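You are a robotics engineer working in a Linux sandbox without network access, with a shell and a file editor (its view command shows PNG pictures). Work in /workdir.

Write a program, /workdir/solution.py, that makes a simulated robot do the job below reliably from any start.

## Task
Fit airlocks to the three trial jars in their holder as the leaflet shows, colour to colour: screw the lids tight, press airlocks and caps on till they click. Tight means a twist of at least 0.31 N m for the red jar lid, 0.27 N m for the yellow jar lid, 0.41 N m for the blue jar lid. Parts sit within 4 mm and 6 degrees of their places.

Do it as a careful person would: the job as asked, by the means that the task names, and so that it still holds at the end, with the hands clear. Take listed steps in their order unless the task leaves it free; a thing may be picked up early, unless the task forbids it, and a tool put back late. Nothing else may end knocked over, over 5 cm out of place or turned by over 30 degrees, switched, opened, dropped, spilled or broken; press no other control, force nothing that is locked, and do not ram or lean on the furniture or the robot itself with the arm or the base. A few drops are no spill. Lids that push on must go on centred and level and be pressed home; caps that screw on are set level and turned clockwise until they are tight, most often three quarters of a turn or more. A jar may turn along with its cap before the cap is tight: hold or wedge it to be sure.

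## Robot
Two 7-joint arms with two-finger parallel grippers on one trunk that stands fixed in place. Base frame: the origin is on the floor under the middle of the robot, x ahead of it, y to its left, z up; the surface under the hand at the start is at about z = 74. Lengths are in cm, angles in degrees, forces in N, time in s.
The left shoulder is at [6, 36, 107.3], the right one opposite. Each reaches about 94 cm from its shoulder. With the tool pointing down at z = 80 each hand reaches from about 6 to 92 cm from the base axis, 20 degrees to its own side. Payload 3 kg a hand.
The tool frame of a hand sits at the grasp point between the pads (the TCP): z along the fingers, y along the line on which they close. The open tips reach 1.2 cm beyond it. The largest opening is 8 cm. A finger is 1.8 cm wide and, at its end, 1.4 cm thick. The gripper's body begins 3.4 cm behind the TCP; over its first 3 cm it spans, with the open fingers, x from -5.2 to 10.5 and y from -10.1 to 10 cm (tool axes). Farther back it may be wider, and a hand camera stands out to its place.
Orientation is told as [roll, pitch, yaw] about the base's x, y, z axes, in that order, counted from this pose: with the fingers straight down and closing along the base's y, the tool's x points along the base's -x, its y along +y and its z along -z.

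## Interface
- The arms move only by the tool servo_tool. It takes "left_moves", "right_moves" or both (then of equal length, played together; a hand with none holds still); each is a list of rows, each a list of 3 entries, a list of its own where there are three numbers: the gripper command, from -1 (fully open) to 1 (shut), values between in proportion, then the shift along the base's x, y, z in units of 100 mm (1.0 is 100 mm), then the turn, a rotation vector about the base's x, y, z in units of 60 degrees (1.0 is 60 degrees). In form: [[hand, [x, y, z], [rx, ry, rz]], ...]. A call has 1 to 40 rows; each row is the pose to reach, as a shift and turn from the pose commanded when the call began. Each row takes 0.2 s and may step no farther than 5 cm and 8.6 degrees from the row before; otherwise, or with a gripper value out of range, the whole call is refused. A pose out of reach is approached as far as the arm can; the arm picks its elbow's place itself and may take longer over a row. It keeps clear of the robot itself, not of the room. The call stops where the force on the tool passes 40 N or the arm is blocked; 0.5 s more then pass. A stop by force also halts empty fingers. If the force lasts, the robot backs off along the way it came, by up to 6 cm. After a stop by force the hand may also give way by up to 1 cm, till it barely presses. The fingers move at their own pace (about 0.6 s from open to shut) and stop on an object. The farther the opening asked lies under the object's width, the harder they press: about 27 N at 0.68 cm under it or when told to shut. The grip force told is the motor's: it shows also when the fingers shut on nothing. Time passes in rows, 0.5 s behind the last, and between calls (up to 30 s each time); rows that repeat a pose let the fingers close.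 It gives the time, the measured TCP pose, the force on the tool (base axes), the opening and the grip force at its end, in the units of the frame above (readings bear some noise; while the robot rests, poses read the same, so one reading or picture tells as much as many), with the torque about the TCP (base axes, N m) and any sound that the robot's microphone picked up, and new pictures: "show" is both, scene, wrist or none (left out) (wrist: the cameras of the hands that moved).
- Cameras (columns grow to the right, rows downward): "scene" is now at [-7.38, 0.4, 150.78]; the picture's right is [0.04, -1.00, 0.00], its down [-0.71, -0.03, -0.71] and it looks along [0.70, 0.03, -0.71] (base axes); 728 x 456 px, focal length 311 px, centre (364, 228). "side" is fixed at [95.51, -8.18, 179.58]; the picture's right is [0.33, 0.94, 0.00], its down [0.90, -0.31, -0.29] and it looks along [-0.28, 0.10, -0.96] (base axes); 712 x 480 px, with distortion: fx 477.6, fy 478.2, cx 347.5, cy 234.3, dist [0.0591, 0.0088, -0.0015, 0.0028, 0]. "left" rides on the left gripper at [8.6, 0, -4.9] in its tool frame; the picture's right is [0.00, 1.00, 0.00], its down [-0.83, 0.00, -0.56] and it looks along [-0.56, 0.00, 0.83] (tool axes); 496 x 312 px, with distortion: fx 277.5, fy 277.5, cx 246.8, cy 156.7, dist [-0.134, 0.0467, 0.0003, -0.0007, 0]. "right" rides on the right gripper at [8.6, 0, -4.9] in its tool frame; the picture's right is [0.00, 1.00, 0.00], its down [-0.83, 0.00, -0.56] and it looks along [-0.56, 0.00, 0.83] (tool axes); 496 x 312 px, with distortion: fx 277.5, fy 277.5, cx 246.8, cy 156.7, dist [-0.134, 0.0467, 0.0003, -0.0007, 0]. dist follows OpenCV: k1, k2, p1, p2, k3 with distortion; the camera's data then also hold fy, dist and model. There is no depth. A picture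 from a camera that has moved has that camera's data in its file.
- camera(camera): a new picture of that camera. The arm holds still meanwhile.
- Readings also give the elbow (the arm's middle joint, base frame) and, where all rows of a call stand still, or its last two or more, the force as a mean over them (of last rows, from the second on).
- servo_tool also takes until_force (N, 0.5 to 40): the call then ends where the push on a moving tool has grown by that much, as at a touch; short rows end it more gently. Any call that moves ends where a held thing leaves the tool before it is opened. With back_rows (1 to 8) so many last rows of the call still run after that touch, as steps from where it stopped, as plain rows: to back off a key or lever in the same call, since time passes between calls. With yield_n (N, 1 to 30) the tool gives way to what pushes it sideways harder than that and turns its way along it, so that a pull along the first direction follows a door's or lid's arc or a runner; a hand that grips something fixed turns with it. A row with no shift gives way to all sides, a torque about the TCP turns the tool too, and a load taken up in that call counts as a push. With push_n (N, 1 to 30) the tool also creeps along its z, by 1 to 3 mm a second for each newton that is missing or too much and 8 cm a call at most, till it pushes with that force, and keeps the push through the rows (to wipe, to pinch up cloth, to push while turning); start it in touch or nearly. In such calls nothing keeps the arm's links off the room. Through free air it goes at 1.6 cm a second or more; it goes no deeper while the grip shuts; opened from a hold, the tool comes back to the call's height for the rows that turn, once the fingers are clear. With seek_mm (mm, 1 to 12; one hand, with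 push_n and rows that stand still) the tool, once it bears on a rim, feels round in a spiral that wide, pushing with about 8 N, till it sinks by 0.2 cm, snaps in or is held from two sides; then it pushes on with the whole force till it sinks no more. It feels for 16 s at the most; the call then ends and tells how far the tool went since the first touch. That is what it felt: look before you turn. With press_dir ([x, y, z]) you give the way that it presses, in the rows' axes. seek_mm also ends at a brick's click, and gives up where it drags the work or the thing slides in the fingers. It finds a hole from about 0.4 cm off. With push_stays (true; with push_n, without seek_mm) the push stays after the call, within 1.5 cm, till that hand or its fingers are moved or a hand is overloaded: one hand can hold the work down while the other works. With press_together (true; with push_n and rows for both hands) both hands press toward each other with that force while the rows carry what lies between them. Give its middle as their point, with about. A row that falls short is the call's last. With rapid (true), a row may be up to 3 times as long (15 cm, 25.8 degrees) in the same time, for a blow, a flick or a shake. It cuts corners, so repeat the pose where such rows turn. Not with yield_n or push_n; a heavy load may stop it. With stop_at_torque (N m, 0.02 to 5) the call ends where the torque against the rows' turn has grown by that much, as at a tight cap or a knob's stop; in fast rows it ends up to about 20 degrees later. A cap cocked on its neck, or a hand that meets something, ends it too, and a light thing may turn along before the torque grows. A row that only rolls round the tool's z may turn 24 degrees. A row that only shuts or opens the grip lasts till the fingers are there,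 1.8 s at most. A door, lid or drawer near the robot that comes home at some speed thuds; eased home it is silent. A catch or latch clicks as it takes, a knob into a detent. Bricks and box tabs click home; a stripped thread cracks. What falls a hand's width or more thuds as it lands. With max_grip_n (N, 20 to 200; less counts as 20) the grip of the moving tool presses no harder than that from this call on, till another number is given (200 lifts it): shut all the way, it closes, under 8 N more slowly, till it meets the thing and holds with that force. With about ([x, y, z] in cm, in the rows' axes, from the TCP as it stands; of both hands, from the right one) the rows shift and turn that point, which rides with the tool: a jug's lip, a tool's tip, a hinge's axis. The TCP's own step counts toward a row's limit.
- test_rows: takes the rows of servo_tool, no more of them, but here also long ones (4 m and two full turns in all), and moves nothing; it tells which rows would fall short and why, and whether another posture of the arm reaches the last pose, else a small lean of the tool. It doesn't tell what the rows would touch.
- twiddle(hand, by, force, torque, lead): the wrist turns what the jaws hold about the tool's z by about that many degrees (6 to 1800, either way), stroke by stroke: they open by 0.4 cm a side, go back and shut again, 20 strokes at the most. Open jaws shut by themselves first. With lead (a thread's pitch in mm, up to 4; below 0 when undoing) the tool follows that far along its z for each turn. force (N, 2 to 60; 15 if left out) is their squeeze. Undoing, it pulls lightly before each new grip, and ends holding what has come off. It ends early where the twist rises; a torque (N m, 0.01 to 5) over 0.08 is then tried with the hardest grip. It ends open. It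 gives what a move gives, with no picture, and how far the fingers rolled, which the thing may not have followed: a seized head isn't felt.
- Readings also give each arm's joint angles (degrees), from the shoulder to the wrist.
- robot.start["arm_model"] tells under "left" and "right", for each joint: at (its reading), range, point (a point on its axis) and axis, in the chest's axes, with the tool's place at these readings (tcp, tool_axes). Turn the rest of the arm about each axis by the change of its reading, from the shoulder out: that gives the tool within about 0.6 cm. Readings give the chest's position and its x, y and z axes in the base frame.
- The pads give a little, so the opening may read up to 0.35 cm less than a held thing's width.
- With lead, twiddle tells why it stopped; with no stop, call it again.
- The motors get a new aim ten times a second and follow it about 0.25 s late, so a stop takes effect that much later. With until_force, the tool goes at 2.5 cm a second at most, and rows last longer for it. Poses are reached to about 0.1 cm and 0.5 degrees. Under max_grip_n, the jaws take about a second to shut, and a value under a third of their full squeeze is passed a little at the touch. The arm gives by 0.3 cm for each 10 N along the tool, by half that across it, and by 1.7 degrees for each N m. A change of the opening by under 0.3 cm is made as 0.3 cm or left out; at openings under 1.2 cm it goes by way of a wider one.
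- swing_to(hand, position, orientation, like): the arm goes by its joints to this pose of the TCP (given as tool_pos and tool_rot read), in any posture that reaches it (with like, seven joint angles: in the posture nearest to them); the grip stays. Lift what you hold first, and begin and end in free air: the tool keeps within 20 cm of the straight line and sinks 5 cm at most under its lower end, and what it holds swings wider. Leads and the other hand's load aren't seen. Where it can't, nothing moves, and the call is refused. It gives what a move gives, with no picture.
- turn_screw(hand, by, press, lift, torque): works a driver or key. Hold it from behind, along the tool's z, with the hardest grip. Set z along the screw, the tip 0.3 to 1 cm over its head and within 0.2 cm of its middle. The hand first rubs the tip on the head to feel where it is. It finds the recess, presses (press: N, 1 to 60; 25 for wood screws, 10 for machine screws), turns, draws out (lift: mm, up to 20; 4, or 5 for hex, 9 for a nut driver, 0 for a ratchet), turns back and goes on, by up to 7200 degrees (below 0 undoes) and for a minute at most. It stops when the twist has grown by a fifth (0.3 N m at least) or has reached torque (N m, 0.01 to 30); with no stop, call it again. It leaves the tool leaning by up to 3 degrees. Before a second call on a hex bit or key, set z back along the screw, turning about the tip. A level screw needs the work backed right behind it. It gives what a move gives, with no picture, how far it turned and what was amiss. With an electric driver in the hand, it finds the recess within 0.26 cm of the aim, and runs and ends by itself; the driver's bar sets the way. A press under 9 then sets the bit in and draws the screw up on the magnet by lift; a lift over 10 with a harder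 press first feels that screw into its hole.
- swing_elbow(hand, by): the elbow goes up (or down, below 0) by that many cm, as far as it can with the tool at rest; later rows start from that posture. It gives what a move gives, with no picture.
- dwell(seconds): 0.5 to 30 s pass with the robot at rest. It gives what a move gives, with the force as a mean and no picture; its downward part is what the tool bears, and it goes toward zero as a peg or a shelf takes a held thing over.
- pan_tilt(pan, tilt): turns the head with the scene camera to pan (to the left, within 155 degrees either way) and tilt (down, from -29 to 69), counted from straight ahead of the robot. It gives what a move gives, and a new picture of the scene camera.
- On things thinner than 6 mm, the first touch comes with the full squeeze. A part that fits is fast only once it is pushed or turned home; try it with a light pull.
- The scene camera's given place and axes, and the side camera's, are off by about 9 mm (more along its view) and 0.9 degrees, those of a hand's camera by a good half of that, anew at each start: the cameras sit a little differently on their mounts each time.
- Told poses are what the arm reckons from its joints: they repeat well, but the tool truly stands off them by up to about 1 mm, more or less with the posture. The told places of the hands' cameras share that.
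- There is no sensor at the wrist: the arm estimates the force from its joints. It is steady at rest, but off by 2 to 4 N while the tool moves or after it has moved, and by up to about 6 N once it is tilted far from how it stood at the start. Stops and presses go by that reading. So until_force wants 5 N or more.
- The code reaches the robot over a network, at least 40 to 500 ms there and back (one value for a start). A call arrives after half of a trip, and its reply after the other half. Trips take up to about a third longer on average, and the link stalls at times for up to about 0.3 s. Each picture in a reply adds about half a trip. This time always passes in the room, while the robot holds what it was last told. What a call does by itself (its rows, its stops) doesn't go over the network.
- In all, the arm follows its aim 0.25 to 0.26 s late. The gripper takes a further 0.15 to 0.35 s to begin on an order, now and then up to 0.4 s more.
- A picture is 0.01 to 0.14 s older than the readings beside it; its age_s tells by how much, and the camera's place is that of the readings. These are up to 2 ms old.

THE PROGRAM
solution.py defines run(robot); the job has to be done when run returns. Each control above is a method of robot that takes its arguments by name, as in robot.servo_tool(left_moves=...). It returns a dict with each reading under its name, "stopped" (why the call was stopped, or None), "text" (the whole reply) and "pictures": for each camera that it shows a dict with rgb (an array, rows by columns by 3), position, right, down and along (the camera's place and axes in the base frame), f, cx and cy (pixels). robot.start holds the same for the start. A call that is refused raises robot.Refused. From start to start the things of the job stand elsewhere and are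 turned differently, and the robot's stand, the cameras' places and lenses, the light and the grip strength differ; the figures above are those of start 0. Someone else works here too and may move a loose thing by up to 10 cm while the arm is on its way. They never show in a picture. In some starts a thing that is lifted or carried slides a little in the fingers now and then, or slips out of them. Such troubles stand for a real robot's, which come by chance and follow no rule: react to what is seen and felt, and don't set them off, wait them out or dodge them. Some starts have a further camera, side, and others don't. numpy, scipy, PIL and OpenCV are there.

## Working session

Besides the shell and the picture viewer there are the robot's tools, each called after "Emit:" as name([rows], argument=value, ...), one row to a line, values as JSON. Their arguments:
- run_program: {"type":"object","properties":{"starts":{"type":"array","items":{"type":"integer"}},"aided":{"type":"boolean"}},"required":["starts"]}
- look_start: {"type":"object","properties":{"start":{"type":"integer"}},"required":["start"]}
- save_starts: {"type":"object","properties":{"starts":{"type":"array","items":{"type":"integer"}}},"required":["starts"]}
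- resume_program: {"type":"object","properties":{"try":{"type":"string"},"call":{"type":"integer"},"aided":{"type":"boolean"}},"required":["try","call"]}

Start 0 reads:
time_s: 0.0
left_tool_pos: [58.27, 35.01, 101.86]
left_tool_rot: [0.0, 0.0, 0.0]
left_wrist_force: [0.0, 0.0, 0.0]
left_moment: [0.0, 0.0, 0.0]
left_grip_width: 7.99
left_grip_force: 0.1
left_joint angles: [1.4, -0.8, -0.3, 127.7, 0.0, 53.1, 1.1]
left_elbow: [13.79, 35.91, 139.0]
right_tool_pos: [54.01, -12.85, 102.41]
right_tool_rot: [0.0, 0.0, 0.1]
right_wrist_force: [0.0, 0.0, 0.0]
right_moment: [0.0, 0.0, 0.0]
right_grip_width: 7.99
right_grip_force: 0.1
right_joint angles: [21.6, 0.5, 4.1, 125.2, 0.0, 54.3, 25.7]
right_elbow: [13.7, -32.3, 138.8]
chest position: [-0.0, 0.01, 107.29]
chest axes: [[1.0, 0.0004, 0.0], [-0.0004, 1.0, 0.0], [0.0, 0.0, 1.0]]
head pan, tilt: [2.6, 45.1]
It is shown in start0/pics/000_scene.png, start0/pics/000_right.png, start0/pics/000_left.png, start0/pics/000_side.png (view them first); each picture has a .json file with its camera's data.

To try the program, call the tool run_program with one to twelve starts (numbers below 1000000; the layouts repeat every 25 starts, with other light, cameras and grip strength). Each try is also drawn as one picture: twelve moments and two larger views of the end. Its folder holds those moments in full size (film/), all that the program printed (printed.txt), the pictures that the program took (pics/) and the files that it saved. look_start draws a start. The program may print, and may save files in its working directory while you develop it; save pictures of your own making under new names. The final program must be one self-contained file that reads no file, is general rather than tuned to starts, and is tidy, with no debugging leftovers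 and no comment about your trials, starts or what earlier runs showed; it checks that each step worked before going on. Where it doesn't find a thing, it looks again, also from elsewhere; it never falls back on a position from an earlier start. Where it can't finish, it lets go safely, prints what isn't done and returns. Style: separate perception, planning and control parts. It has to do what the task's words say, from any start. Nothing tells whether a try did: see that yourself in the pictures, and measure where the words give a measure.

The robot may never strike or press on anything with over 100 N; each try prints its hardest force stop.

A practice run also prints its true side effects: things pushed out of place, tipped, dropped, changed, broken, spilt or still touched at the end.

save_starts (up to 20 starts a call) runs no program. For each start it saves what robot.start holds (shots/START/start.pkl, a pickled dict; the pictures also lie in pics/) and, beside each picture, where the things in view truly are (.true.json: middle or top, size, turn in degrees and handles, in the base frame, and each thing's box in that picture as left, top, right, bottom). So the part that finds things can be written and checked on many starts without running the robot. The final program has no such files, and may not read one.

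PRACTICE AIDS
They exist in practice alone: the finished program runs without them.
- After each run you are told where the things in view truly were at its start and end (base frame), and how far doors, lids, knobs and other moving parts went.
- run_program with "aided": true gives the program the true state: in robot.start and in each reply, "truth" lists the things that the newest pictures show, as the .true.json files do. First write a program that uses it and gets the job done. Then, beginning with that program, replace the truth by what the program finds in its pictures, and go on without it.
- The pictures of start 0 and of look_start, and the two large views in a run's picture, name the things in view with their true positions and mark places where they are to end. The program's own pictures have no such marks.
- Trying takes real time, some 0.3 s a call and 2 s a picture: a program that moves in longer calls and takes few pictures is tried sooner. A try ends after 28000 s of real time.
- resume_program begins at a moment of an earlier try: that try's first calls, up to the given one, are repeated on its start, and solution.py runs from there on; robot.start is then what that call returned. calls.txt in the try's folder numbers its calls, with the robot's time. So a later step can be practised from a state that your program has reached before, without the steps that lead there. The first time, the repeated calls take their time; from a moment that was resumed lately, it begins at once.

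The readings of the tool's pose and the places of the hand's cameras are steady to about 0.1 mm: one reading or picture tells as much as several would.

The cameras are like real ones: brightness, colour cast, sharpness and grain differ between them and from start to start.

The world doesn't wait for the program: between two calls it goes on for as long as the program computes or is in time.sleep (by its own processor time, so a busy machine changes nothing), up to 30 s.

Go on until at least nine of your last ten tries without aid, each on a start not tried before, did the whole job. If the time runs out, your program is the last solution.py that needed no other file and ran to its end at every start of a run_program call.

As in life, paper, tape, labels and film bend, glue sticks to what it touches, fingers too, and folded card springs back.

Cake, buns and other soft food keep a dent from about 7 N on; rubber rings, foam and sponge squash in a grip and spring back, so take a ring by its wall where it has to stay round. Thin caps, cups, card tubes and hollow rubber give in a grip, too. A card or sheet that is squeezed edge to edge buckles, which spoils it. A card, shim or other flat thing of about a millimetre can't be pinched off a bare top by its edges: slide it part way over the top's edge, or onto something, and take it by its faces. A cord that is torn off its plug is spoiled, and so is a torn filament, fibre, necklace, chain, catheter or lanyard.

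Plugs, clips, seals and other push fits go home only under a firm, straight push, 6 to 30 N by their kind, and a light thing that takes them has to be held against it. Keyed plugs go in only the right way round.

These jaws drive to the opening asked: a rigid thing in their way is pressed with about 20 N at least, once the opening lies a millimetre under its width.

```bash
cd /workdir; ls -laR . | head -50; cat start0/pics/*.json
```

```text
.:
total 16
drwxr-xr-x  4 agent agent 4096 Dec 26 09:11 .
drwxr-xr-x 22 root  root  4096 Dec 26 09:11 ..
drwxr-xr-x  2 agent agent 4096 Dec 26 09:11 pics
drwxr-xr-x  3 agent agent 4096 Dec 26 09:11 start0

./pics:
total 8
drwxr-xr-x 2 agent agent 4096 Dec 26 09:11 .
drwxr-xr-x 4 agent agent 4096 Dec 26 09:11 ..

./start0:
total 12
drwxr-xr-x 3 agent agent 4096 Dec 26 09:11 .
drwxr-xr-x 4 agent agent 4096 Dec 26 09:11 ..
drwxr-xr-x 2 agent agent 4096 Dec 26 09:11 pics

./start0/pics:
total 1436
drwxr-xr-x 2 agent agent   4096 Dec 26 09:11 .
drwxr-xr-x 3 agent agent   4096 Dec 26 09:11 ..
-rw-r--r-- 1 agent agent    269 Jan  1  1970 000_left.json
-rw-r--r-- 1 agent agent 190207 Jan  1  1970 000_left.png
-rw-r--r-- 1 agent agent    268 Jan  1  1970 000_right.json
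-rw-r--r-- 1 agent agent 207152 Jan  1  1970 000_right.png
-rw-r--r-- 1 agent agent    191 Jan  1  1970 000_scene.json
-rw-r--r-- 1 agent agent 528037 Jan  1  1970 000_scene.png
-rw-r--r-- 1 agent agent    272 Jan  1  1970 000_side.json
-rw-r--r-- 1 agent agent 512589 Jan  1  1970 000_side.png
{"position": [49.63, 35.05, 106.69], "right": [-0.0017, 1.0, 0.0002], "down": [0.827, 0.0013, 0.5622], "along": [0.5622, 0.0012, -0.827], "f": 277.5, "cx": 246.8, "cy": 156.7, "fy": 277.5, "dist": [-0.134, 0.0467, 0.0003, -0.0007, 0], "model": "radial", "age_s": 0.027}{"position": [45.38, -12.87, 107.23], "right": [-0.002, 1.0, 0.0006], "down": [0.8271, 0.0013, 0.562], "along": [0.562, 0.0017, -0.8271], "f": 277.5, "cx": 246.8, "cy": 156.7, "fy": 277.5, "dist": [-0.134, 0.0467, 0.0003, -0.0007, 0], "model": "radial", "age_s": 0.03}{"position": [-7.38, 0.4, 150.78], "right": [0.045, -0.999, 0.0], "down": [-0.7081, -0.0319, -0.7054], "along": [0.7047, 0.0318, -0.7088], "f": 310.8, "cx": 364.0, "cy": 228.0, "age_s": 0.03}{"position": [95.51, -8.18, 179.58], "right": [0.3287, 0.9444, 0.0], "down": [0.903, -0.3143, -0.2929], "along": [-0.2767, 0.0963, -0.9561], "f": 477.6, "cx": 347.5, "cy": 234.3, "fy": 478.2, "dist": [0.0591, 0.0088, -0.0015, 0.0028, 0], "model": "radial", "age_s": 0.052}
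```

View /workdir/start0/pics/000_scene.png

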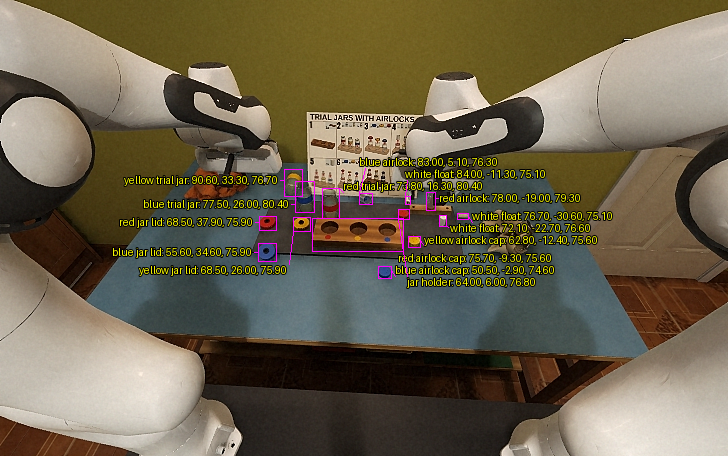

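View /workdir/start0/pics/000_right.png

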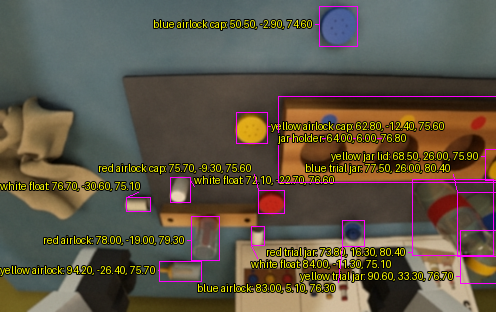

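View /workdir/start0/pics/000_left.png

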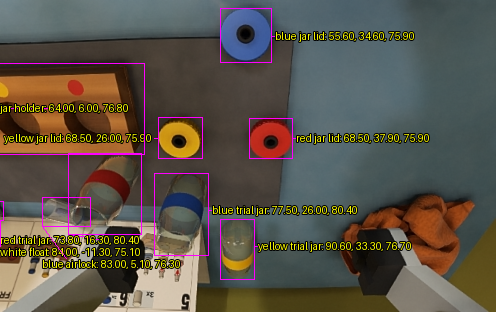

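View /workdir/start0/pics/000_side.png

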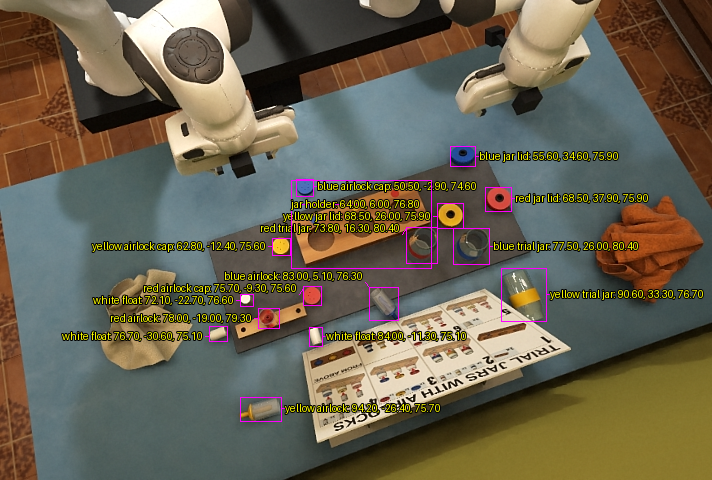

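Emit:
save_starts(starts=[0,1,2,3,4,5,6,7,8,9,10,11,12,13,14,15,16,17,18,19])

```text
shots/0: start.pkl, pics/000_scene.true.json, pics/000_right.true.json, pics/000_left.true.json, pics/000_side.true.json
shots/1: start.pkl, pics/000_scene.true.json, pics/000_right.true.json, pics/000_left.true.json, pics/000_side.true.json
shots/2: start.pkl, pics/000_scene.true.json, pics/000_right.true.json, pics/000_left.true.json, pics/000_side.true.json
shots/3: start.pkl, pics/000_scene.true.json, pics/000_right.true.json, pics/000_left.true.json, pics/000_side.true.json
shots/4: start.pkl, pics/000_scene.true.json, pics/000_right.true.json, pics/000_left.true.json, pics/000_side.true.json
shots/5: start.pkl, pics/000_scene.true.json, pics/000_right.true.json, pics/000_left.true.json, pics/000_side.true.json
shots/6: start.pkl, pics/000_scene.true.json, pics/000_right.true.json, pics/000_left.true.json, pics/000_side.true.json
shots/7: start.pkl, pics/000_scene.true.json, pics/000_right.true.json, pics/000_left.true.json, pics/000_side.true.json
shots/8: start.pkl, pics/000_scene.true.json, pics/000_right.true.json, pics/000_left.true.json, pics/000_side.true.json
shots/9: start.pkl, pics/000_scene.true.json, pics/000_right.true.json, pics/000_left.true.json, pics/000_side.true.json
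shots/10: start.pkl, pics/000_scene.true.json, pics/000_right.true.json, pics/000_left.true.json, pics/000_side.true.json
shots/11: start.pkl, pics/000_scene.true.json, pics/000_right.true.json, pics/000_left.true.json, pics/000_side.true.json
shots/12: start.pkl, pics/000_scene.true.json, pics/000_right.true.json, pics/000_left.true.json, pics/000_side.true.json
shots/13: start.pkl, pics/000_scene.true.json, pics/000_right.true.json, pics/000_left.true.json, pics/000_side.true.json
shots/14: start.pkl, pics/000_scene.true.json, pics/000_right.true.json, pics/000_left.true.json, pics/000_side.true.json
shots/15: start.pkl, pics/000_scene.true.json, pics/000_right.true.json, pics/000_left.true.json, pics/000_side.true.json
shots/16: start.pkl, pics/000_scene.true.json, pics/000_right.true.json, pics/000_left.true.json, pics/000_side.true.json
shots/17: start.pkl, pics/000_scene.true.json, pics/000_right.true.json, pics/000_left.true.json, pics/000_side.true.json
shots/18: start.pkl, pics/000_scene.true.json, pics/000_right.true.json, pics/000_left.true.json, pics/000_side.true.json
shots/19: start.pkl, pics/000_scene.true.json, pics/000_right.true.json, pics/000_left.true.json, pics/000_side.true.json
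```

```bash
cd /workdir; ls -R shots | head -40; nproc; free -g; python3 -V; python3 -c "import cv2, scipy, numpy; print(cv2.__version__, scipy.__version__, numpy.__version__)"; pip list 2>/dev/null
```

```text
shots:
0
1
10
11
12
13
14
15
16
17
18
19
2
3
4
5
6
7
8
9

shots/0:
pics
start.pkl

shots/0/pics:
000_left.json
000_left.png
000_left.true.json
000_right.json
000_right.png
000_right.true.json
000_scene.json
000_scene.png
000_scene.true.json
000_side.json
000_side.png
000_side.true.json

2
               total        used        free      shared  buff/cache   available
Mem:               3           0           3           0           0           3
Swap:              0           0           0
Python 3.13.15
4.12.0 1.16.1 2.3.5
```

Emit:
save_starts(starts=[20,21,22,23,24])

```text
shots/20: start.pkl, pics/000_scene.true.json, pics/000_right.true.json, pics/000_left.true.json, pics/000_side.true.json
shots/21: start.pkl, pics/000_scene.true.json, pics/000_right.true.json, pics/000_left.true.json, pics/000_side.true.json
shots/22: start.pkl, pics/000_scene.true.json, pics/000_right.true.json, pics/000_left.true.json, pics/000_side.true.json
shots/23: start.pkl, pics/000_scene.true.json, pics/000_right.true.json, pics/000_left.true.json, pics/000_side.true.json
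shots/24: start.pkl, pics/000_scene.true.json, pics/000_right.true.json, pics/000_left.true.json, pics/000_side.true.json
```

```bash
cd /workdir; cat shots/0/pics/000_side.true.json; echo; python3 -c "
import pickle
s=pickle.load(open('shots/0/start.pkl','rb'))
for k,v in s.items():
    if k=='pictures':
        for c,p in v.items(): print(c,{a:(b if a!='rgb' else b.shape) for a,b in p.items()})
    else: print(k,v)
"; which gcc g++ cc; python3 -c "import torch" ; python3 -c "import matplotlib"; python3 -c "import sklearn"; python3 -c "import numba"
```

```text
{"time_s": 0.0, "things": [{"name": "red trial jar", "centre": [73.8, 16.3, 80.4], "size": [5.6, 5.6, 10.8], "yaw": 172.0, "tilt": 0, "foot_top_z": [75.0, 85.8], "box": [406, 227, 437, 263]}, {"name": "white float", "centre": [84.0, -11.3, 75.1], "size": [2.1, 2.1, 3.3], "yaw": -92.0, "tilt": 90, "foot_top_z": [73.8, 76.3], "box": [309, 327, 322, 346]}, {"name": "yellow trial jar", "centre": [90.6, 33.3, 76.7], "size": [5.6, 5.6, 10.8], "yaw": -91.0, "tilt": 90, "foot_top_z": [73.4, 80.1], "box": [501, 268, 546, 321]}, {"name": "white float", "centre": [76.7, -30.6, 75.1], "size": [2.1, 2.1, 3.3], "yaw": 2.0, "tilt": 90, "foot_top_z": [73.9, 76.2], "box": [209, 326, 227, 341]}, {"name": "blue trial jar", "centre": [77.5, 26.0, 80.4], "size": [5.6, 5.6, 10.8], "yaw": -90.0, "tilt": 0, "foot_top_z": [75.0, 85.8], "box": [453, 228, 489, 264]}, {"name": "white float", "centre": [72.1, -22.7, 76.6], "size": [2.1, 2.1, 3.3], "yaw": 26.0, "tilt": 0, "foot_top_z": [75.0, 78.3], "box": [240, 294, 253, 306]}, {"name": "red jar lid", "centre": [68.5, 37.9, 75.9], "size": [5.5, 5.5, 1.9], "yaw": -17.0, "tilt": 0, "foot_top_z": [75.0, 76.9], "box": [485, 187, 511, 211]}, {"name": "red airlock", "centre": [78.0, -19.0, 79.3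], "size": [3.3, 3.3, 7.8], "yaw": -90.0, "tilt": 0, "foot_top_z": [75.4, 83.2], "box": [258, 308, 279, 328]}, {"name": "red airlock cap", "centre": [75.7, -9.3, 75.6], "size": [3.9, 3.9, 1.2], "yaw": 15.0, "tilt": 0, "foot_top_z": [75.0, 76.2], "box": [303, 286, 321, 305]}, {"name": "yellow jar lid", "centre": [68.5, 26.0, 75.9], "size": [5.5, 5.5, 1.9], "yaw": -90.0, "tilt": 0, "foot_top_z": [75.0, 76.9], "box": [437, 203, 463, 228]}, {"name": "yellow airlock", "centre": [94.2, -26.4, 75.7], "size": [3.3, 3.3, 7.8], "yaw": -5.0, "tilt": 90, "foot_top_z": [73.9, 77.4], "box": [240, 397, 281, 421]}, {"name": "yellow airlock cap", "centre": [62.8, -12.4, 75.6], "size": [3.9, 3.9, 1.2], "yaw": 103.0, "tilt": 0, "foot_top_z": [75.0, 76.2], "box": [272, 238, 290, 255]}, {"name": "blue jar lid", "centre": [55.6, 34.6, 75.9], "size": [5.5, 5.5, 1.9], "yaw": 12.0, "tilt": 22, "foot_top_z": [73.8, 77.9], "box": [450, 146, 475, 166]}, {"name": "blue airlock", "centre": [83.0, 5.1, 76.3], "size": [3.3, 3.3, 7.8], "yaw": 15.0, "tilt": 61, "foot_top_z": [72.9, 79.7], "box": [369, 287, 398, 320]}, {"name": "blue airlock cap", "centre": [50.5, -2.9, 74.6], "size": [3.9, 3.9, 1.2], "yaw": 40.0, "tilt": 0, "foot_top_z": [74.0, 75.2], "box": [296, 179, 313, 196]}, {"name": "jar holder", "centre": [64.0, 6.0, 76.8], "size": [29.0, 10.4, 3.6], "yaw": -90.0, "tilt": 0, "foot_top_z": [75.0, 78.6], "box": [291, 180, 431, 268]}]}
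stopped None
text time_s: 0.0
left_tool_pos: [58.27, 35.01, 101.86]
left_tool_rot: [0.0, 0.0, 0.0]
left_wrist_force: [0.0, 0.0, 0.0]
left_moment: [0.0, 0.0, 0.0]
left_grip_width: 7.99
left_grip_force: 0.1
left_joint angles: [1.4, -0.8, -0.3, 127.7, 0.0, 53.1, 1.1]
left_elbow: [13.79, 35.91, 139.0]
right_tool_pos: [54.01, -12.85, 102.41]
right_tool_rot: [0.0, 0.0, 0.1]
right_wrist_force: [0.0, 0.0, 0.0]
right_moment: [0.0, 0.0, 0.0]
right_grip_width: 7.99
right_grip_force: 0.1
right_joint angles: [21.6, 0.5, 4.1, 125.2, 0.0, 54.3, 25.7]
right_elbow: [13.7, -32.3, 138.8]
chest position: [-0.0, 0.01, 107.29]
chest axes: [[1.0, 0.0004, 0.0], [-0.0004, 1.0, 0.0], [0.0, 0.0, 1.0]]
head pan, tilt: [2.6, 45.1]
time_s 0.0
left_tool_pos [58.27, 35.01, 101.86]
left_tool_rot [0.0, 0.0, 0.0]
left_wrist_force [0.0, 0.0, 0.0]
left_moment [0.0, 0.0, 0.0]
left_grip_width 7.99
left_grip_force 0.1
left_joint angles [1.4, -0.8, -0.3, 127.7, 0.0, 53.1, 1.1]
left_elbow [13.79, 35.91, 139.0]
right_tool_pos [54.01, -12.85, 102.41]
right_tool_rot [0.0, 0.0, 0.1]
right_wrist_force [0.0, 0.0, 0.0]
right_moment [0.0, 0.0, 0.0]
right_grip_width 7.99
right_grip_force 0.1
right_joint angles [21.6, 0.5, 4.1, 125.2, 0.0, 54.3, 25.7]
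right_elbow [13.7, -32.3, 138.8]
chest position [-0.0, 0.01, 107.29]
chest axes [[1.0, 0.0004, 0.0], [-0.0004, 1.0, 0.0], [0.0, 0.0, 1.0]]
head pan, tilt [2.6, 45.1]
scene {'position': array([ -7.38,   0.4 , 150.78]), 'right': array([ 0.045, -0.999,  0.   ]), 'down': array([-0.7081, -0.0319, -0.7054]), 'along': array([ 0.7047,  0.0318, -0.7088]), 'f': 310.8, 'cx': 364.0, 'cy': 228.0, 'age_s': 0.03, 'rgb': (456, 728, 3)}
right {'position': array([ 45.38, -12.87, 107.23]), 'right': array([-2.e-03,  1.e+00,  6.e-04]), 'down': array([0.8271, 0.0013, 0.562 ]), 'along': array([ 0.562 ,  0.0017, -0.8271]), 'f': 277.5, 'cx': 246.8, 'cy': 156.7, 'fy': 277.5, 'dist': array([-0.134 ,  0.0467,  0.0003, -0.0007,  0.    ]), 'model': 'radial', 'age_s': 0.03, 'rgb': (312, 496, 3)}
left {'position': array([ 49.63,  35.05, 106.69]), 'right': array([-1.7e-03,  1.0e+00,  2.0e-04]), 'down': array([0.827 , 0.0013, 0.5622]), 'along': array([ 0.5622,  0.0012, -0.827 ]), 'f': 277.5, 'cx': 246.8, 'cy': 156.7, 'fy': 277.5, 'dist': array([-0.134 ,  0.0467,  0.0003, -0.0007,  0.    ]), 'model': 'radial', 'age_s': 0.027, 'rgb': (312, 496, 3)}
side {'position': array([ 95.51,  -8.18, 179.58]), 'right': array([0.3287, 0.9444, 0.    ]), 'down': array([ 0.903 , -0.3143, -0.2929]), 'along': array([-0.2767,  0.0963, -0.9561]), 'f': 477.6, 'cx': 347.5, 'cy': 234.3, 'fy': 478.2, 'dist': array([ 0.0591,  0.0088, -0.0015,  0.0028,  0.    ]), 'model': 'radial', 'age_s': 0.052, 'rgb': (480, 712, 3)}
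arm_model {'left': {'at': [1.42, -0.82, -0.31, 127.69, -0.01, 53.14, 1.15], 'range': [[-164.0, 164.0], [-99.0, 99.0], [-164.0, 164.0], [6.0, 174.0], [-164.0, 164.0], [-33.0, 179.0], [-209.0, 119.0]], 'point': [[6.0, 36.0, 0.0], [6.0, 36.0, 0.0], [5.55, 36.01, 31.6], [13.79, 35.85, 31.71], [49.46, 35.15, 15.27], [49.46, 35.15, 15.27], [58.25, 34.98, 4.57]], 'axis': [[0.0, 0.0, -1.0], [0.0249, 0.9997, 0.0], [0.0143, -0.0004, -0.9999], [0.0195, 0.9998, -0.0001], [-0.7998, 0.0157, 0.6], [0.0196, 0.9998, 0.0], [0.0002, 0.0, 1.0]], 'slides': [False, False, False, False, False, False, False], 'tcp': [58.25, 34.98, -5.43], 'tool_axes': [[-1.0, -0.0004, 0.0002], [-0.0004, 1.0, 0.0], [-0.0002, 0.0, -1.0]]}, 'right': {'at': [21.64, 0.49, 4.07, 125.25, -0.02, 54.27, 25.69], 'range': [[-164.0, 164.0], [-99.0, 99.0], [-164.0, 164.0], [6.0, 174.0], [-164.0, 164.0], [-33.0, 179.0], [-209.0, 119.0]], 'point': [[6.0, -36.0, 0.0], [6.0, -36.0, 0.0], [6.25, -35.9, 31.6], [13.68, -32.32, 31.53], [46.1, -16.69, 15.8], [46.1, -16.69, 15.8], [54.03, -12.87, 5.1]], 'axis': [[0.0, 0.0, 1.0], [-0.3688, 0.9295, 0.0], [0.0079, 0.0031, 1.0], [-0.4339, 0.9009, 0.0006], [0.7312, 0.3526, -0.584], [-0.4342, 0.9008, 0.0003], [-0.0002, 0.0002, -1.0]], 'slides': [False, False, False, False, False, False, False], 'tcp': [54.03, -12.87, -4.9], 'tool_axes': [[-1.0, -0.0007, 0.0002], [-0.0007, 1.0, 0.0002], [-0.0002, 0.0002, -1.0]]}}which: no gcc in (/usr/local/sbin:/usr/local/bin:/usr/sbin:/usr/bin:/sbin:/bin)
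which: no g++ in (/usr/local/sbin:/usr/local/bin:/usr/sbin:/usr/bin:/sbin:/bin)
which: no cc in (/usr/local/sbin:/usr/local/bin:/usr/sbin:/usr/bin:/sbin:/bin)
Traceback (most recent call last):
  File "<string>", line 1, in <module>
    import torch
ModuleNotFoundError: No module named 'torch'
Traceback (most recent call last):
  File "<string>", line 1, in <module>
    import matplotlib
ModuleNotFoundError: No module named 'matplotlib'
Traceback (most recent call last):
  File "<string>", line 1, in <module>
    import sklearn
ModuleNotFoundError: No module named 'sklearn'
Traceback (most recent call last):
  File "<string>", line 1, in <module>
    import numba
ModuleNotFoundError: No module named 'numba'
```

```bash
cd /workdir; mkdir -p v; cat > mont.py <<'E'
import sys, cv2, numpy as np
def mont(files, cols, out, scale=1.0, labels=None):
    ims=[cv2.imread(f) if isinstance(f,str) else f for f in files]
    ims=[i for i in ims if i is not None]
    if scale!=1: ims=[cv2.resize(i,None,fx=scale,fy=scale,interpolation=cv2.INTER_CUBIC if scale>1 else cv2.INTER_AREA) for i in ims]
    h=max(i.shape[0] for i in ims); w=max(i.shape[1] for i in ims)
    rows=(len(ims)+cols-1)//cols
    M=np.zeros((rows*h,cols*w,3),np.uint8)
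    for k,i in enumerate(ims):
        r,c=divmod(k,cols); M[r*h:r*h+i.shape[0],c*w:c*w+i.shape[1]]=i
        if labels: cv2.putText(M,str(labels[k]),(c*w+4,r*h+16),0,0.55,(0,255,0),2)
    cv2.imwrite(out,M)
if __name__=='__main__':
    fs=sys.argv[4:]
    mont(fs,int(sys.argv[2]),sys.argv[1],float(sys.argv[3]),[f.split('/')[-1] for f in fs])
E
python3 - <<'E'
from mont import *
for j in range(0,25,9):
    r=list(range(j,min(j+9,25)))
    mont([cv2.imread(f'shots/{i}/pics/000_scene.png')[60:360,110:620] for i in r],3,f'v/scene{j}.png',1.25,r)
import json
for i in range(25):
    import os
    T={}
    for c in ['side','scene','left','right']:
        f=f'shots/{i}/pics/000_{c}.true.json'
        if os.path.exists(f):
            for t in json.load(open(f))['things']:
                T[(t['name'],tuple(t['centre']))]=t
    print('--',i,os.path.exists(f'shots/{i}/pics/000_side.png'),len(T))
    for k in sorted(T):
        t=T[k]; print('  ',t['name'],t['centre'],t['size'],t['yaw'],t['tilt'])
E
```

```text
-- 0 True 16
   blue airlock [83.0, 5.1, 76.3] [3.3, 3.3, 7.8] 15.0 61
   blue airlock cap [50.5, -2.9, 74.6] [3.9, 3.9, 1.2] 40.0 0
   blue jar lid [55.6, 34.6, 75.9] [5.5, 5.5, 1.9] 12.0 22
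   blue trial jar [77.5, 26.0, 80.4] [5.6, 5.6, 10.8] -90.0 0
   jar holder [64.0, 6.0, 76.8] [29.0, 10.4, 3.6] -90.0 0
   red airlock [78.0, -19.0, 79.3] [3.3, 3.3, 7.8] -90.0 0
   red airlock cap [75.7, -9.3, 75.6] [3.9, 3.9, 1.2] 15.0 0
   red jar lid [68.5, 37.9, 75.9] [5.5, 5.5, 1.9] -17.0 0
   red trial jar [73.8, 16.3, 80.4] [5.6, 5.6, 10.8] 172.0 0
   white float [72.1, -22.7, 76.6] [2.1, 2.1, 3.3] 26.0 0
   white float [76.7, -30.6, 75.1] [2.1, 2.1, 3.3] 2.0 90
   white float [84.0, -11.3, 75.1] [2.1, 2.1, 3.3] -92.0 90
   yellow airlock [94.2, -26.4, 75.7] [3.3, 3.3, 7.8] -5.0 90
   yellow airlock cap [62.8, -12.4, 75.6] [3.9, 3.9, 1.2] 103.0 0
   yellow jar lid [68.5, 26.0, 75.9] [5.5, 5.5, 1.9] -90.0 0
   yellow trial jar [90.6, 33.3, 76.7] [5.6, 5.6, 10.8] -91.0 90
-- 1 True 16
   blue airlock [84.4, 15.1, 75.9] [3.3, 3.3, 7.8] -27.0 80
   blue airlock cap [62.9, -14.6, 75.6] [3.9, 3.9, 1.2] 83.0 0
   blue jar lid [57.3, 39.4, 75.9] [5.5, 5.5, 1.9] 174.0 0
   blue trial jar [77.5, 31.0, 80.4] [5.6, 5.6, 10.8] -90.0 0
   red airlock [91.9, -17.7, 75.7] [3.3, 3.3, 7.8] 178.0 90
   red airlock cap [70.1, -8.0, 75.6] [3.9, 3.9, 1.2] -107.0 0
   red jar lid [67.1, 45.4, 75.9] [5.5, 5.5, 1.9] -114.0 21
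   red trial jar [74.5, 22.1, 80.4] [5.6, 5.6, 10.8] -114.0 0Traceback (most recent call last):
  File "<stdin>", line 16, in <module>
KeyError: 'size'
```

View /workdir/v/scene0.png

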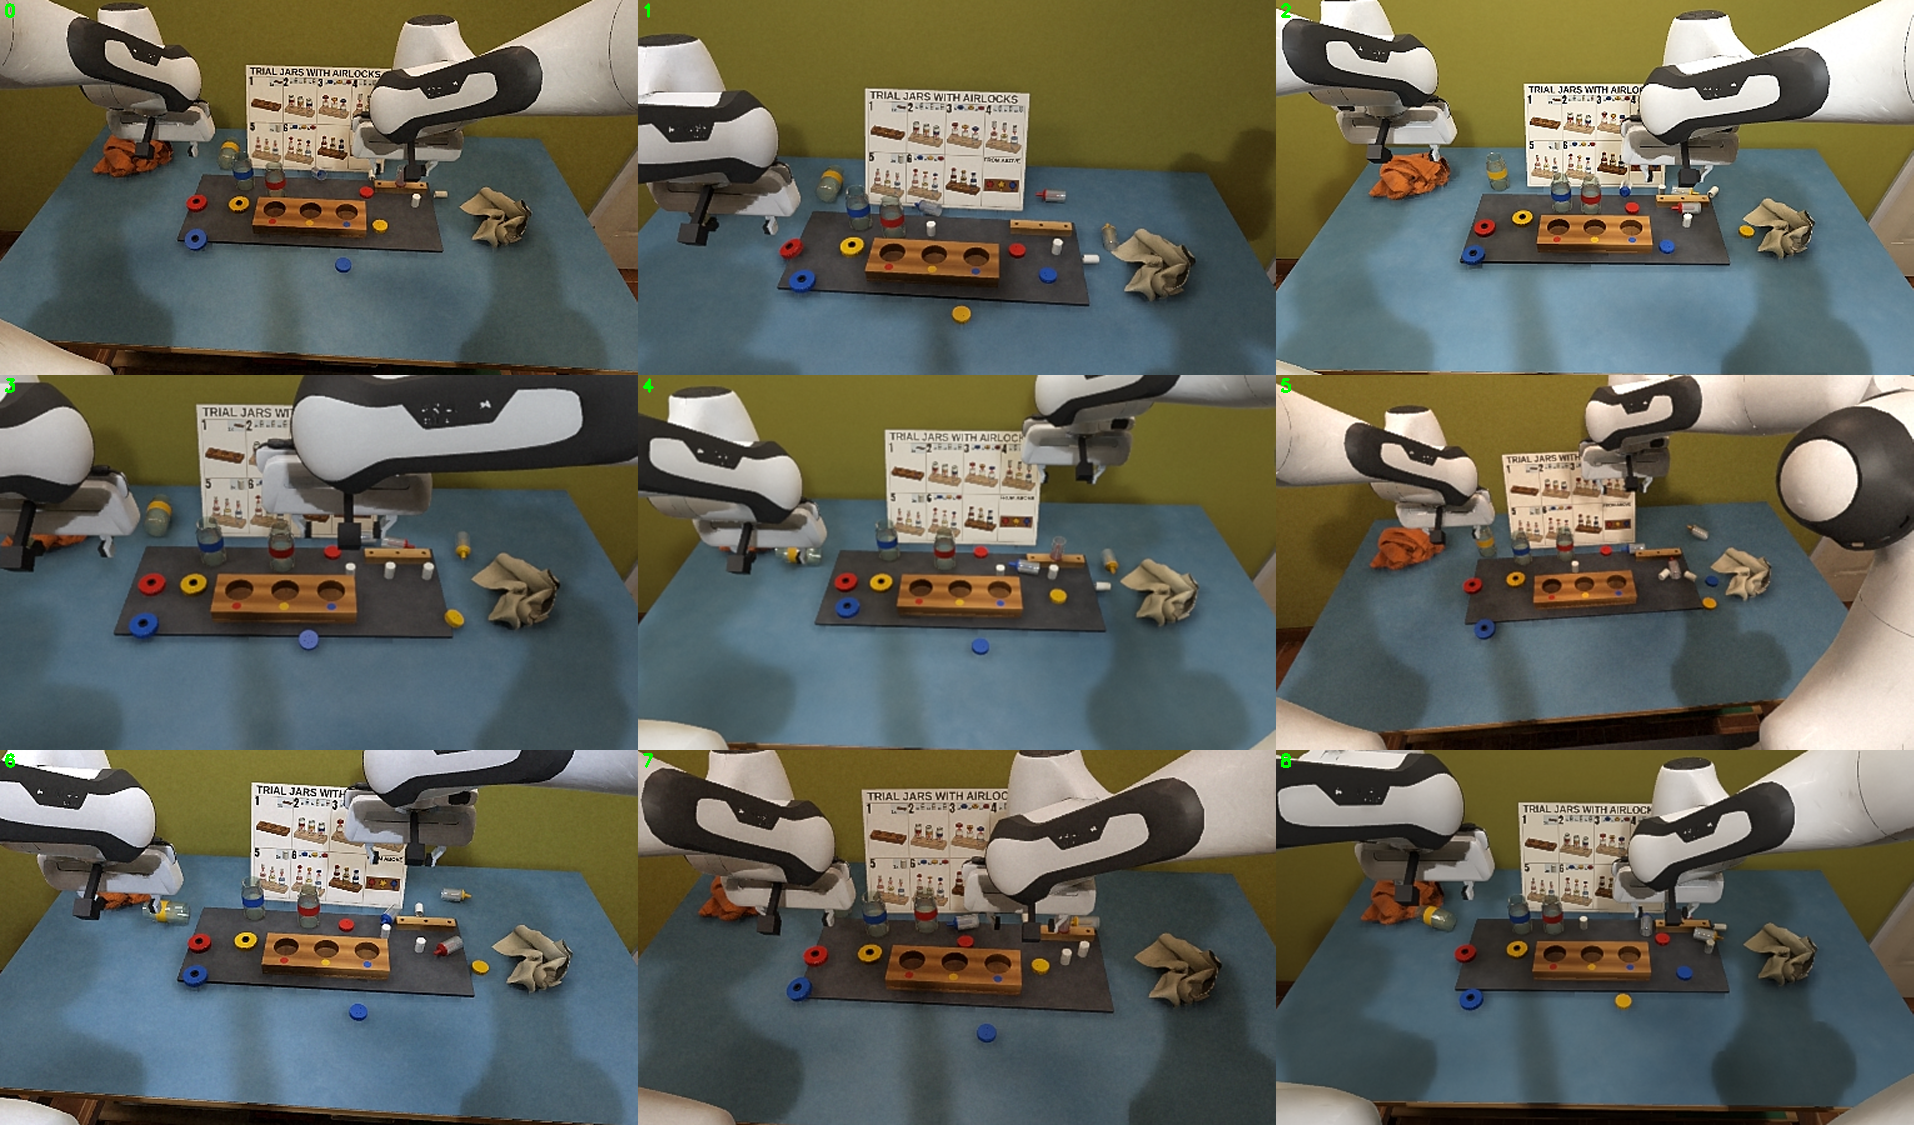

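```bash
cd /workdir; cat shots/1/pics/000_scene.true.json; echo; cat shots/1/pics/000_side.true.json
```

```text
{"time_s": 0.0, "things": [{"name": "red trial jar", "centre": [74.5, 22.1, 80.4], "size": [5.6, 5.6, 10.8], "yaw": -114.0, "tilt": 0, "foot_top_z": [75.0, 85.8], "box": [303, 215, 324, 251]}, {"name": "white float", "centre": [75.3, 12.9, 76.6], "size": [2.1, 2.1, 3.3], "yaw": 106.0, "tilt": 0, "foot_top_z": [75.0, 78.3], "box": [341, 237, 348, 249]}, {"name": "yellow trial jar", "centre": [91.9, 42.6, 76.8], "size": [5.6, 5.6, 10.8], "yaw": 90.0, "tilt": 90, "foot_top_z": [73.1, 80.6], "box": [252, 192, 275, 222]}, {"name": "white float", "centre": [71.1, -17.3, 76.6], "size": [2.1, 2.1, 3.3], "yaw": 119.0, "tilt": 0, "foot_top_z": [75.0, 78.3], "box": [441, 251, 450, 264]}, {"name": "blue trial jar", "centre": [77.5, 31.0, 80.4], "size": [5.6, 5.6, 10.8], "yaw": -90.0, "tilt": 0, "foot_top_z": [75.0, 85.8], "box": [276, 208, 298, 245]}, {"name": "white float", "centre": [69.2, -25.1, 75.0], "size": [2.1, 2.1, 3.3], "yaw": -178.0, "tilt": 90, "foot_top_z": [73.7, 76.3], "box": [465, 264, 479, 271]}, {"name": "red jar lid", "centre": [67.1, 45.4, 75.9], "size": [5.5, 5.5, 1.9], "yaw": -114.0, "tilt": 21, "foot_top_z": [73.7, 78.0], "box": [223, 251, 242, 268]}, {"name": "red airlock", "centre": [91.9, -17.7, 75.7], "size": [3.3, 3.3, 7.8], "yaw": 178.0, "tilt": 90, "foot_top_z": [73.5, 77.8], "box": [428, 211, 452, 222]}, {"name": "red airlock cap", "centre": [70.1, -8.0, 75.6], "size": [3.9, 3.9, 1.2], "yaw": -107.0, "tilt": 0, "foot_top_z": [75.0, 76.2], "box": [407, 255, 420, 267]}, {"name": "yellow jar lid", "centre": [68.5, 31.0, 75.9], "size": [5.5, 5.5, 1.9], "yaw": -90.0, "tilt": 0, "foot_top_z": [75.0, 76.9], "box": [272, 250, 291, 266]}, {"name": "yellow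 airlock", "centre": [77.1, -30.7, 75.7], "size": [3.3, 3.3, 7.8], "yaw": 88.0, "tilt": 90, "foot_top_z": [73.4, 77.9], "box": [481, 239, 495, 261]}, {"name": "yellow airlock cap", "centre": [51.6, 4.0, 74.6], "size": [3.9, 3.9, 1.2], "yaw": 162.0, "tilt": 0, "foot_top_z": [74.0, 75.2], "box": [361, 305, 376, 320]}, {"name": "blue jar lid", "centre": [57.3, 39.4, 75.9], "size": [5.5, 5.5, 1.9], "yaw": 174.0, "tilt": 0, "foot_top_z": [75.0, 76.9], "box": [231, 276, 252, 295]}, {"name": "blue airlock", "centre": [84.4, 15.1, 75.9], "size": [3.3, 3.3, 7.8], "yaw": -27.0, "tilt": 80, "foot_top_z": [73.2, 78.5], "box": [331, 220, 354, 233]}, {"name": "blue airlock cap", "centre": [62.9, -14.6, 75.6], "size": [3.9, 3.9, 1.2], "yaw": 83.0, "tilt": 0, "foot_top_z": [75.0, 76.2], "box": [431, 274, 445, 287]}, {"name": "straining cloth", "centre": [67.0, -40.1, 76.0], "corners": [[60.6, -31.3, 74.3], [62.1, -44.5, 74.1], [77.0, -45.9, 74.1], [72.8, -30.5, 74.1]], "top_z": 80.8, "own_corners": [[63.6, -34.5, 74.1], [62.1, -44.5, 74.1], [69.2, -48.0, 74.1], [72.8, -30.5, 74.1]], "lies_open": 0.29, "box": [488, 243, 556, 301]}]}
{"time_s": 0.0, "things": [{"name": "red trial jar", "centre": [74.5, 22.1, 80.4], "size": [5.6, 5.6, 10.8], "yaw": -114.0, "tilt": 0, "foot_top_z": [75.0, 85.8], "box": [274, 151, 307, 202]}, {"name": "white float", "centre": [75.3, 12.9, 76.6], "size": [2.1, 2.1, 3.3], "yaw": 106.0, "tilt": 0, "foot_top_z": [75.0, 78.3], "box": [329, 197, 339, 215]}, {"name": "yellow trial jar", "centre": [91.9, 42.6, 76.8], "size": [5.6, 5.6, 10.8], "yaw": 90.0, "tilt": 90, "foot_top_z": [73.1, 80.6], "box": [231, 48, 282, 103]}, {"name": "white float", "centre": [71.1, -17.3, 76.6], "size": [2.1, 2.1, 3.3], "yaw": 119.0, "tilt": 0, "foot_top_z": [75.0, 78.3], "box": [457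, 298, 472, 314]}, {"name": "blue trial jar", "centre": [77.5, 31.0, 80.4], "size": [5.6, 5.6, 10.8], "yaw": -90.0, "tilt": 0, "foot_top_z": [75.0, 85.8], "box": [243, 117, 278, 169]}, {"name": "white float", "centre": [69.2, -25.1, 75.0], "size": [2.1, 2.1, 3.3], "yaw": -178.0, "tilt": 90, "foot_top_z": [73.7, 76.3], "box": [486, 331, 508, 351]}, {"name": "red jar lid", "centre": [67.1, 45.4, 75.9], "size": [5.5, 5.5, 1.9], "yaw": -114.0, "tilt": 21, "foot_top_z": [73.7, 78.0], "box": [159, 147, 187, 173]}, {"name": "red airlock", "centre": [91.9, -17.7, 75.7], "size": [3.3, 3.3, 7.8], "yaw": 178.0, "tilt": 90, "foot_top_z": [73.5, 77.8], "box": [498, 208, 541, 238]}, {"name": "red airlock cap", "centre": [70.1, -8.0, 75.6], "size": [3.9, 3.9, 1.2], "yaw": -107.0, "tilt": 0, "foot_top_z": [75.0, 76.2], "box": [404, 275, 426, 297]}, {"name": "yellow jar lid", "centre": [68.5, 31.0, 75.9], "size": [5.5, 5.5, 1.9], "yaw": -90.0, "tilt": 0, "foot_top_z": [75.0, 76.9], "box": [222, 175, 252, 204]}, {"name": "yellow airlock", "centre": [77.1, -30.7, 75.7], "size": [3.3, 3.3, 7.8], "yaw": 88.0, "tilt": 90, "foot_top_z": [73.4, 77.9], "box": [528, 301, 560, 343]}, {"name": "yellow airlock cap", "centre": [51.6, 4.0, 74.6], "size": [3.9, 3.9, 1.2], "yaw": 162.0, "tilt": 0, "foot_top_z": [74.0, 75.2], "box": [293, 325, 315, 348]}, {"name": "blue jar lid", "centre": [57.3, 39.4, 75.9], "size": [5.5, 5.5, 1.9], "yaw": 174.0, "tilt": 0, "foot_top_z": [75.0, 76.9], "box": [150, 198, 181, 228]}, {"name": "blue airlock", "centre": [84.4, 15.1, 75.9], "size": [3.3, 3.3, 7.8], "yaw": -27.0, "tilt": 80, "foot_top_z": [73.2, 78.5], "box": [338, 152, 366, 187]}, {"name": "blue airlock cap", "centre": [62.9, -14.6, 75.6], "size": [3.9, 3.9, 1.2], "yaw": 83.0, "tilt": 0, "foot_top_z": [75.0,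 76.2], "box": [416, 326, 439, 349]}, {"name": "straining cloth", "centre": [67.0, -40.1, 76.0], "corners": [[60.6, -31.3, 74.3], [62.1, -44.5, 74.1], [77.0, -45.9, 74.1], [72.8, -30.5, 74.1]], "top_z": 80.8, "own_corners": [[63.6, -34.5, 74.1], [62.1, -44.5, 74.1], [69.2, -48.0, 74.1], [72.8, -30.5, 74.1]], "lies_open": 0.29, "box": [506, 332, 635, 442]}]}
```

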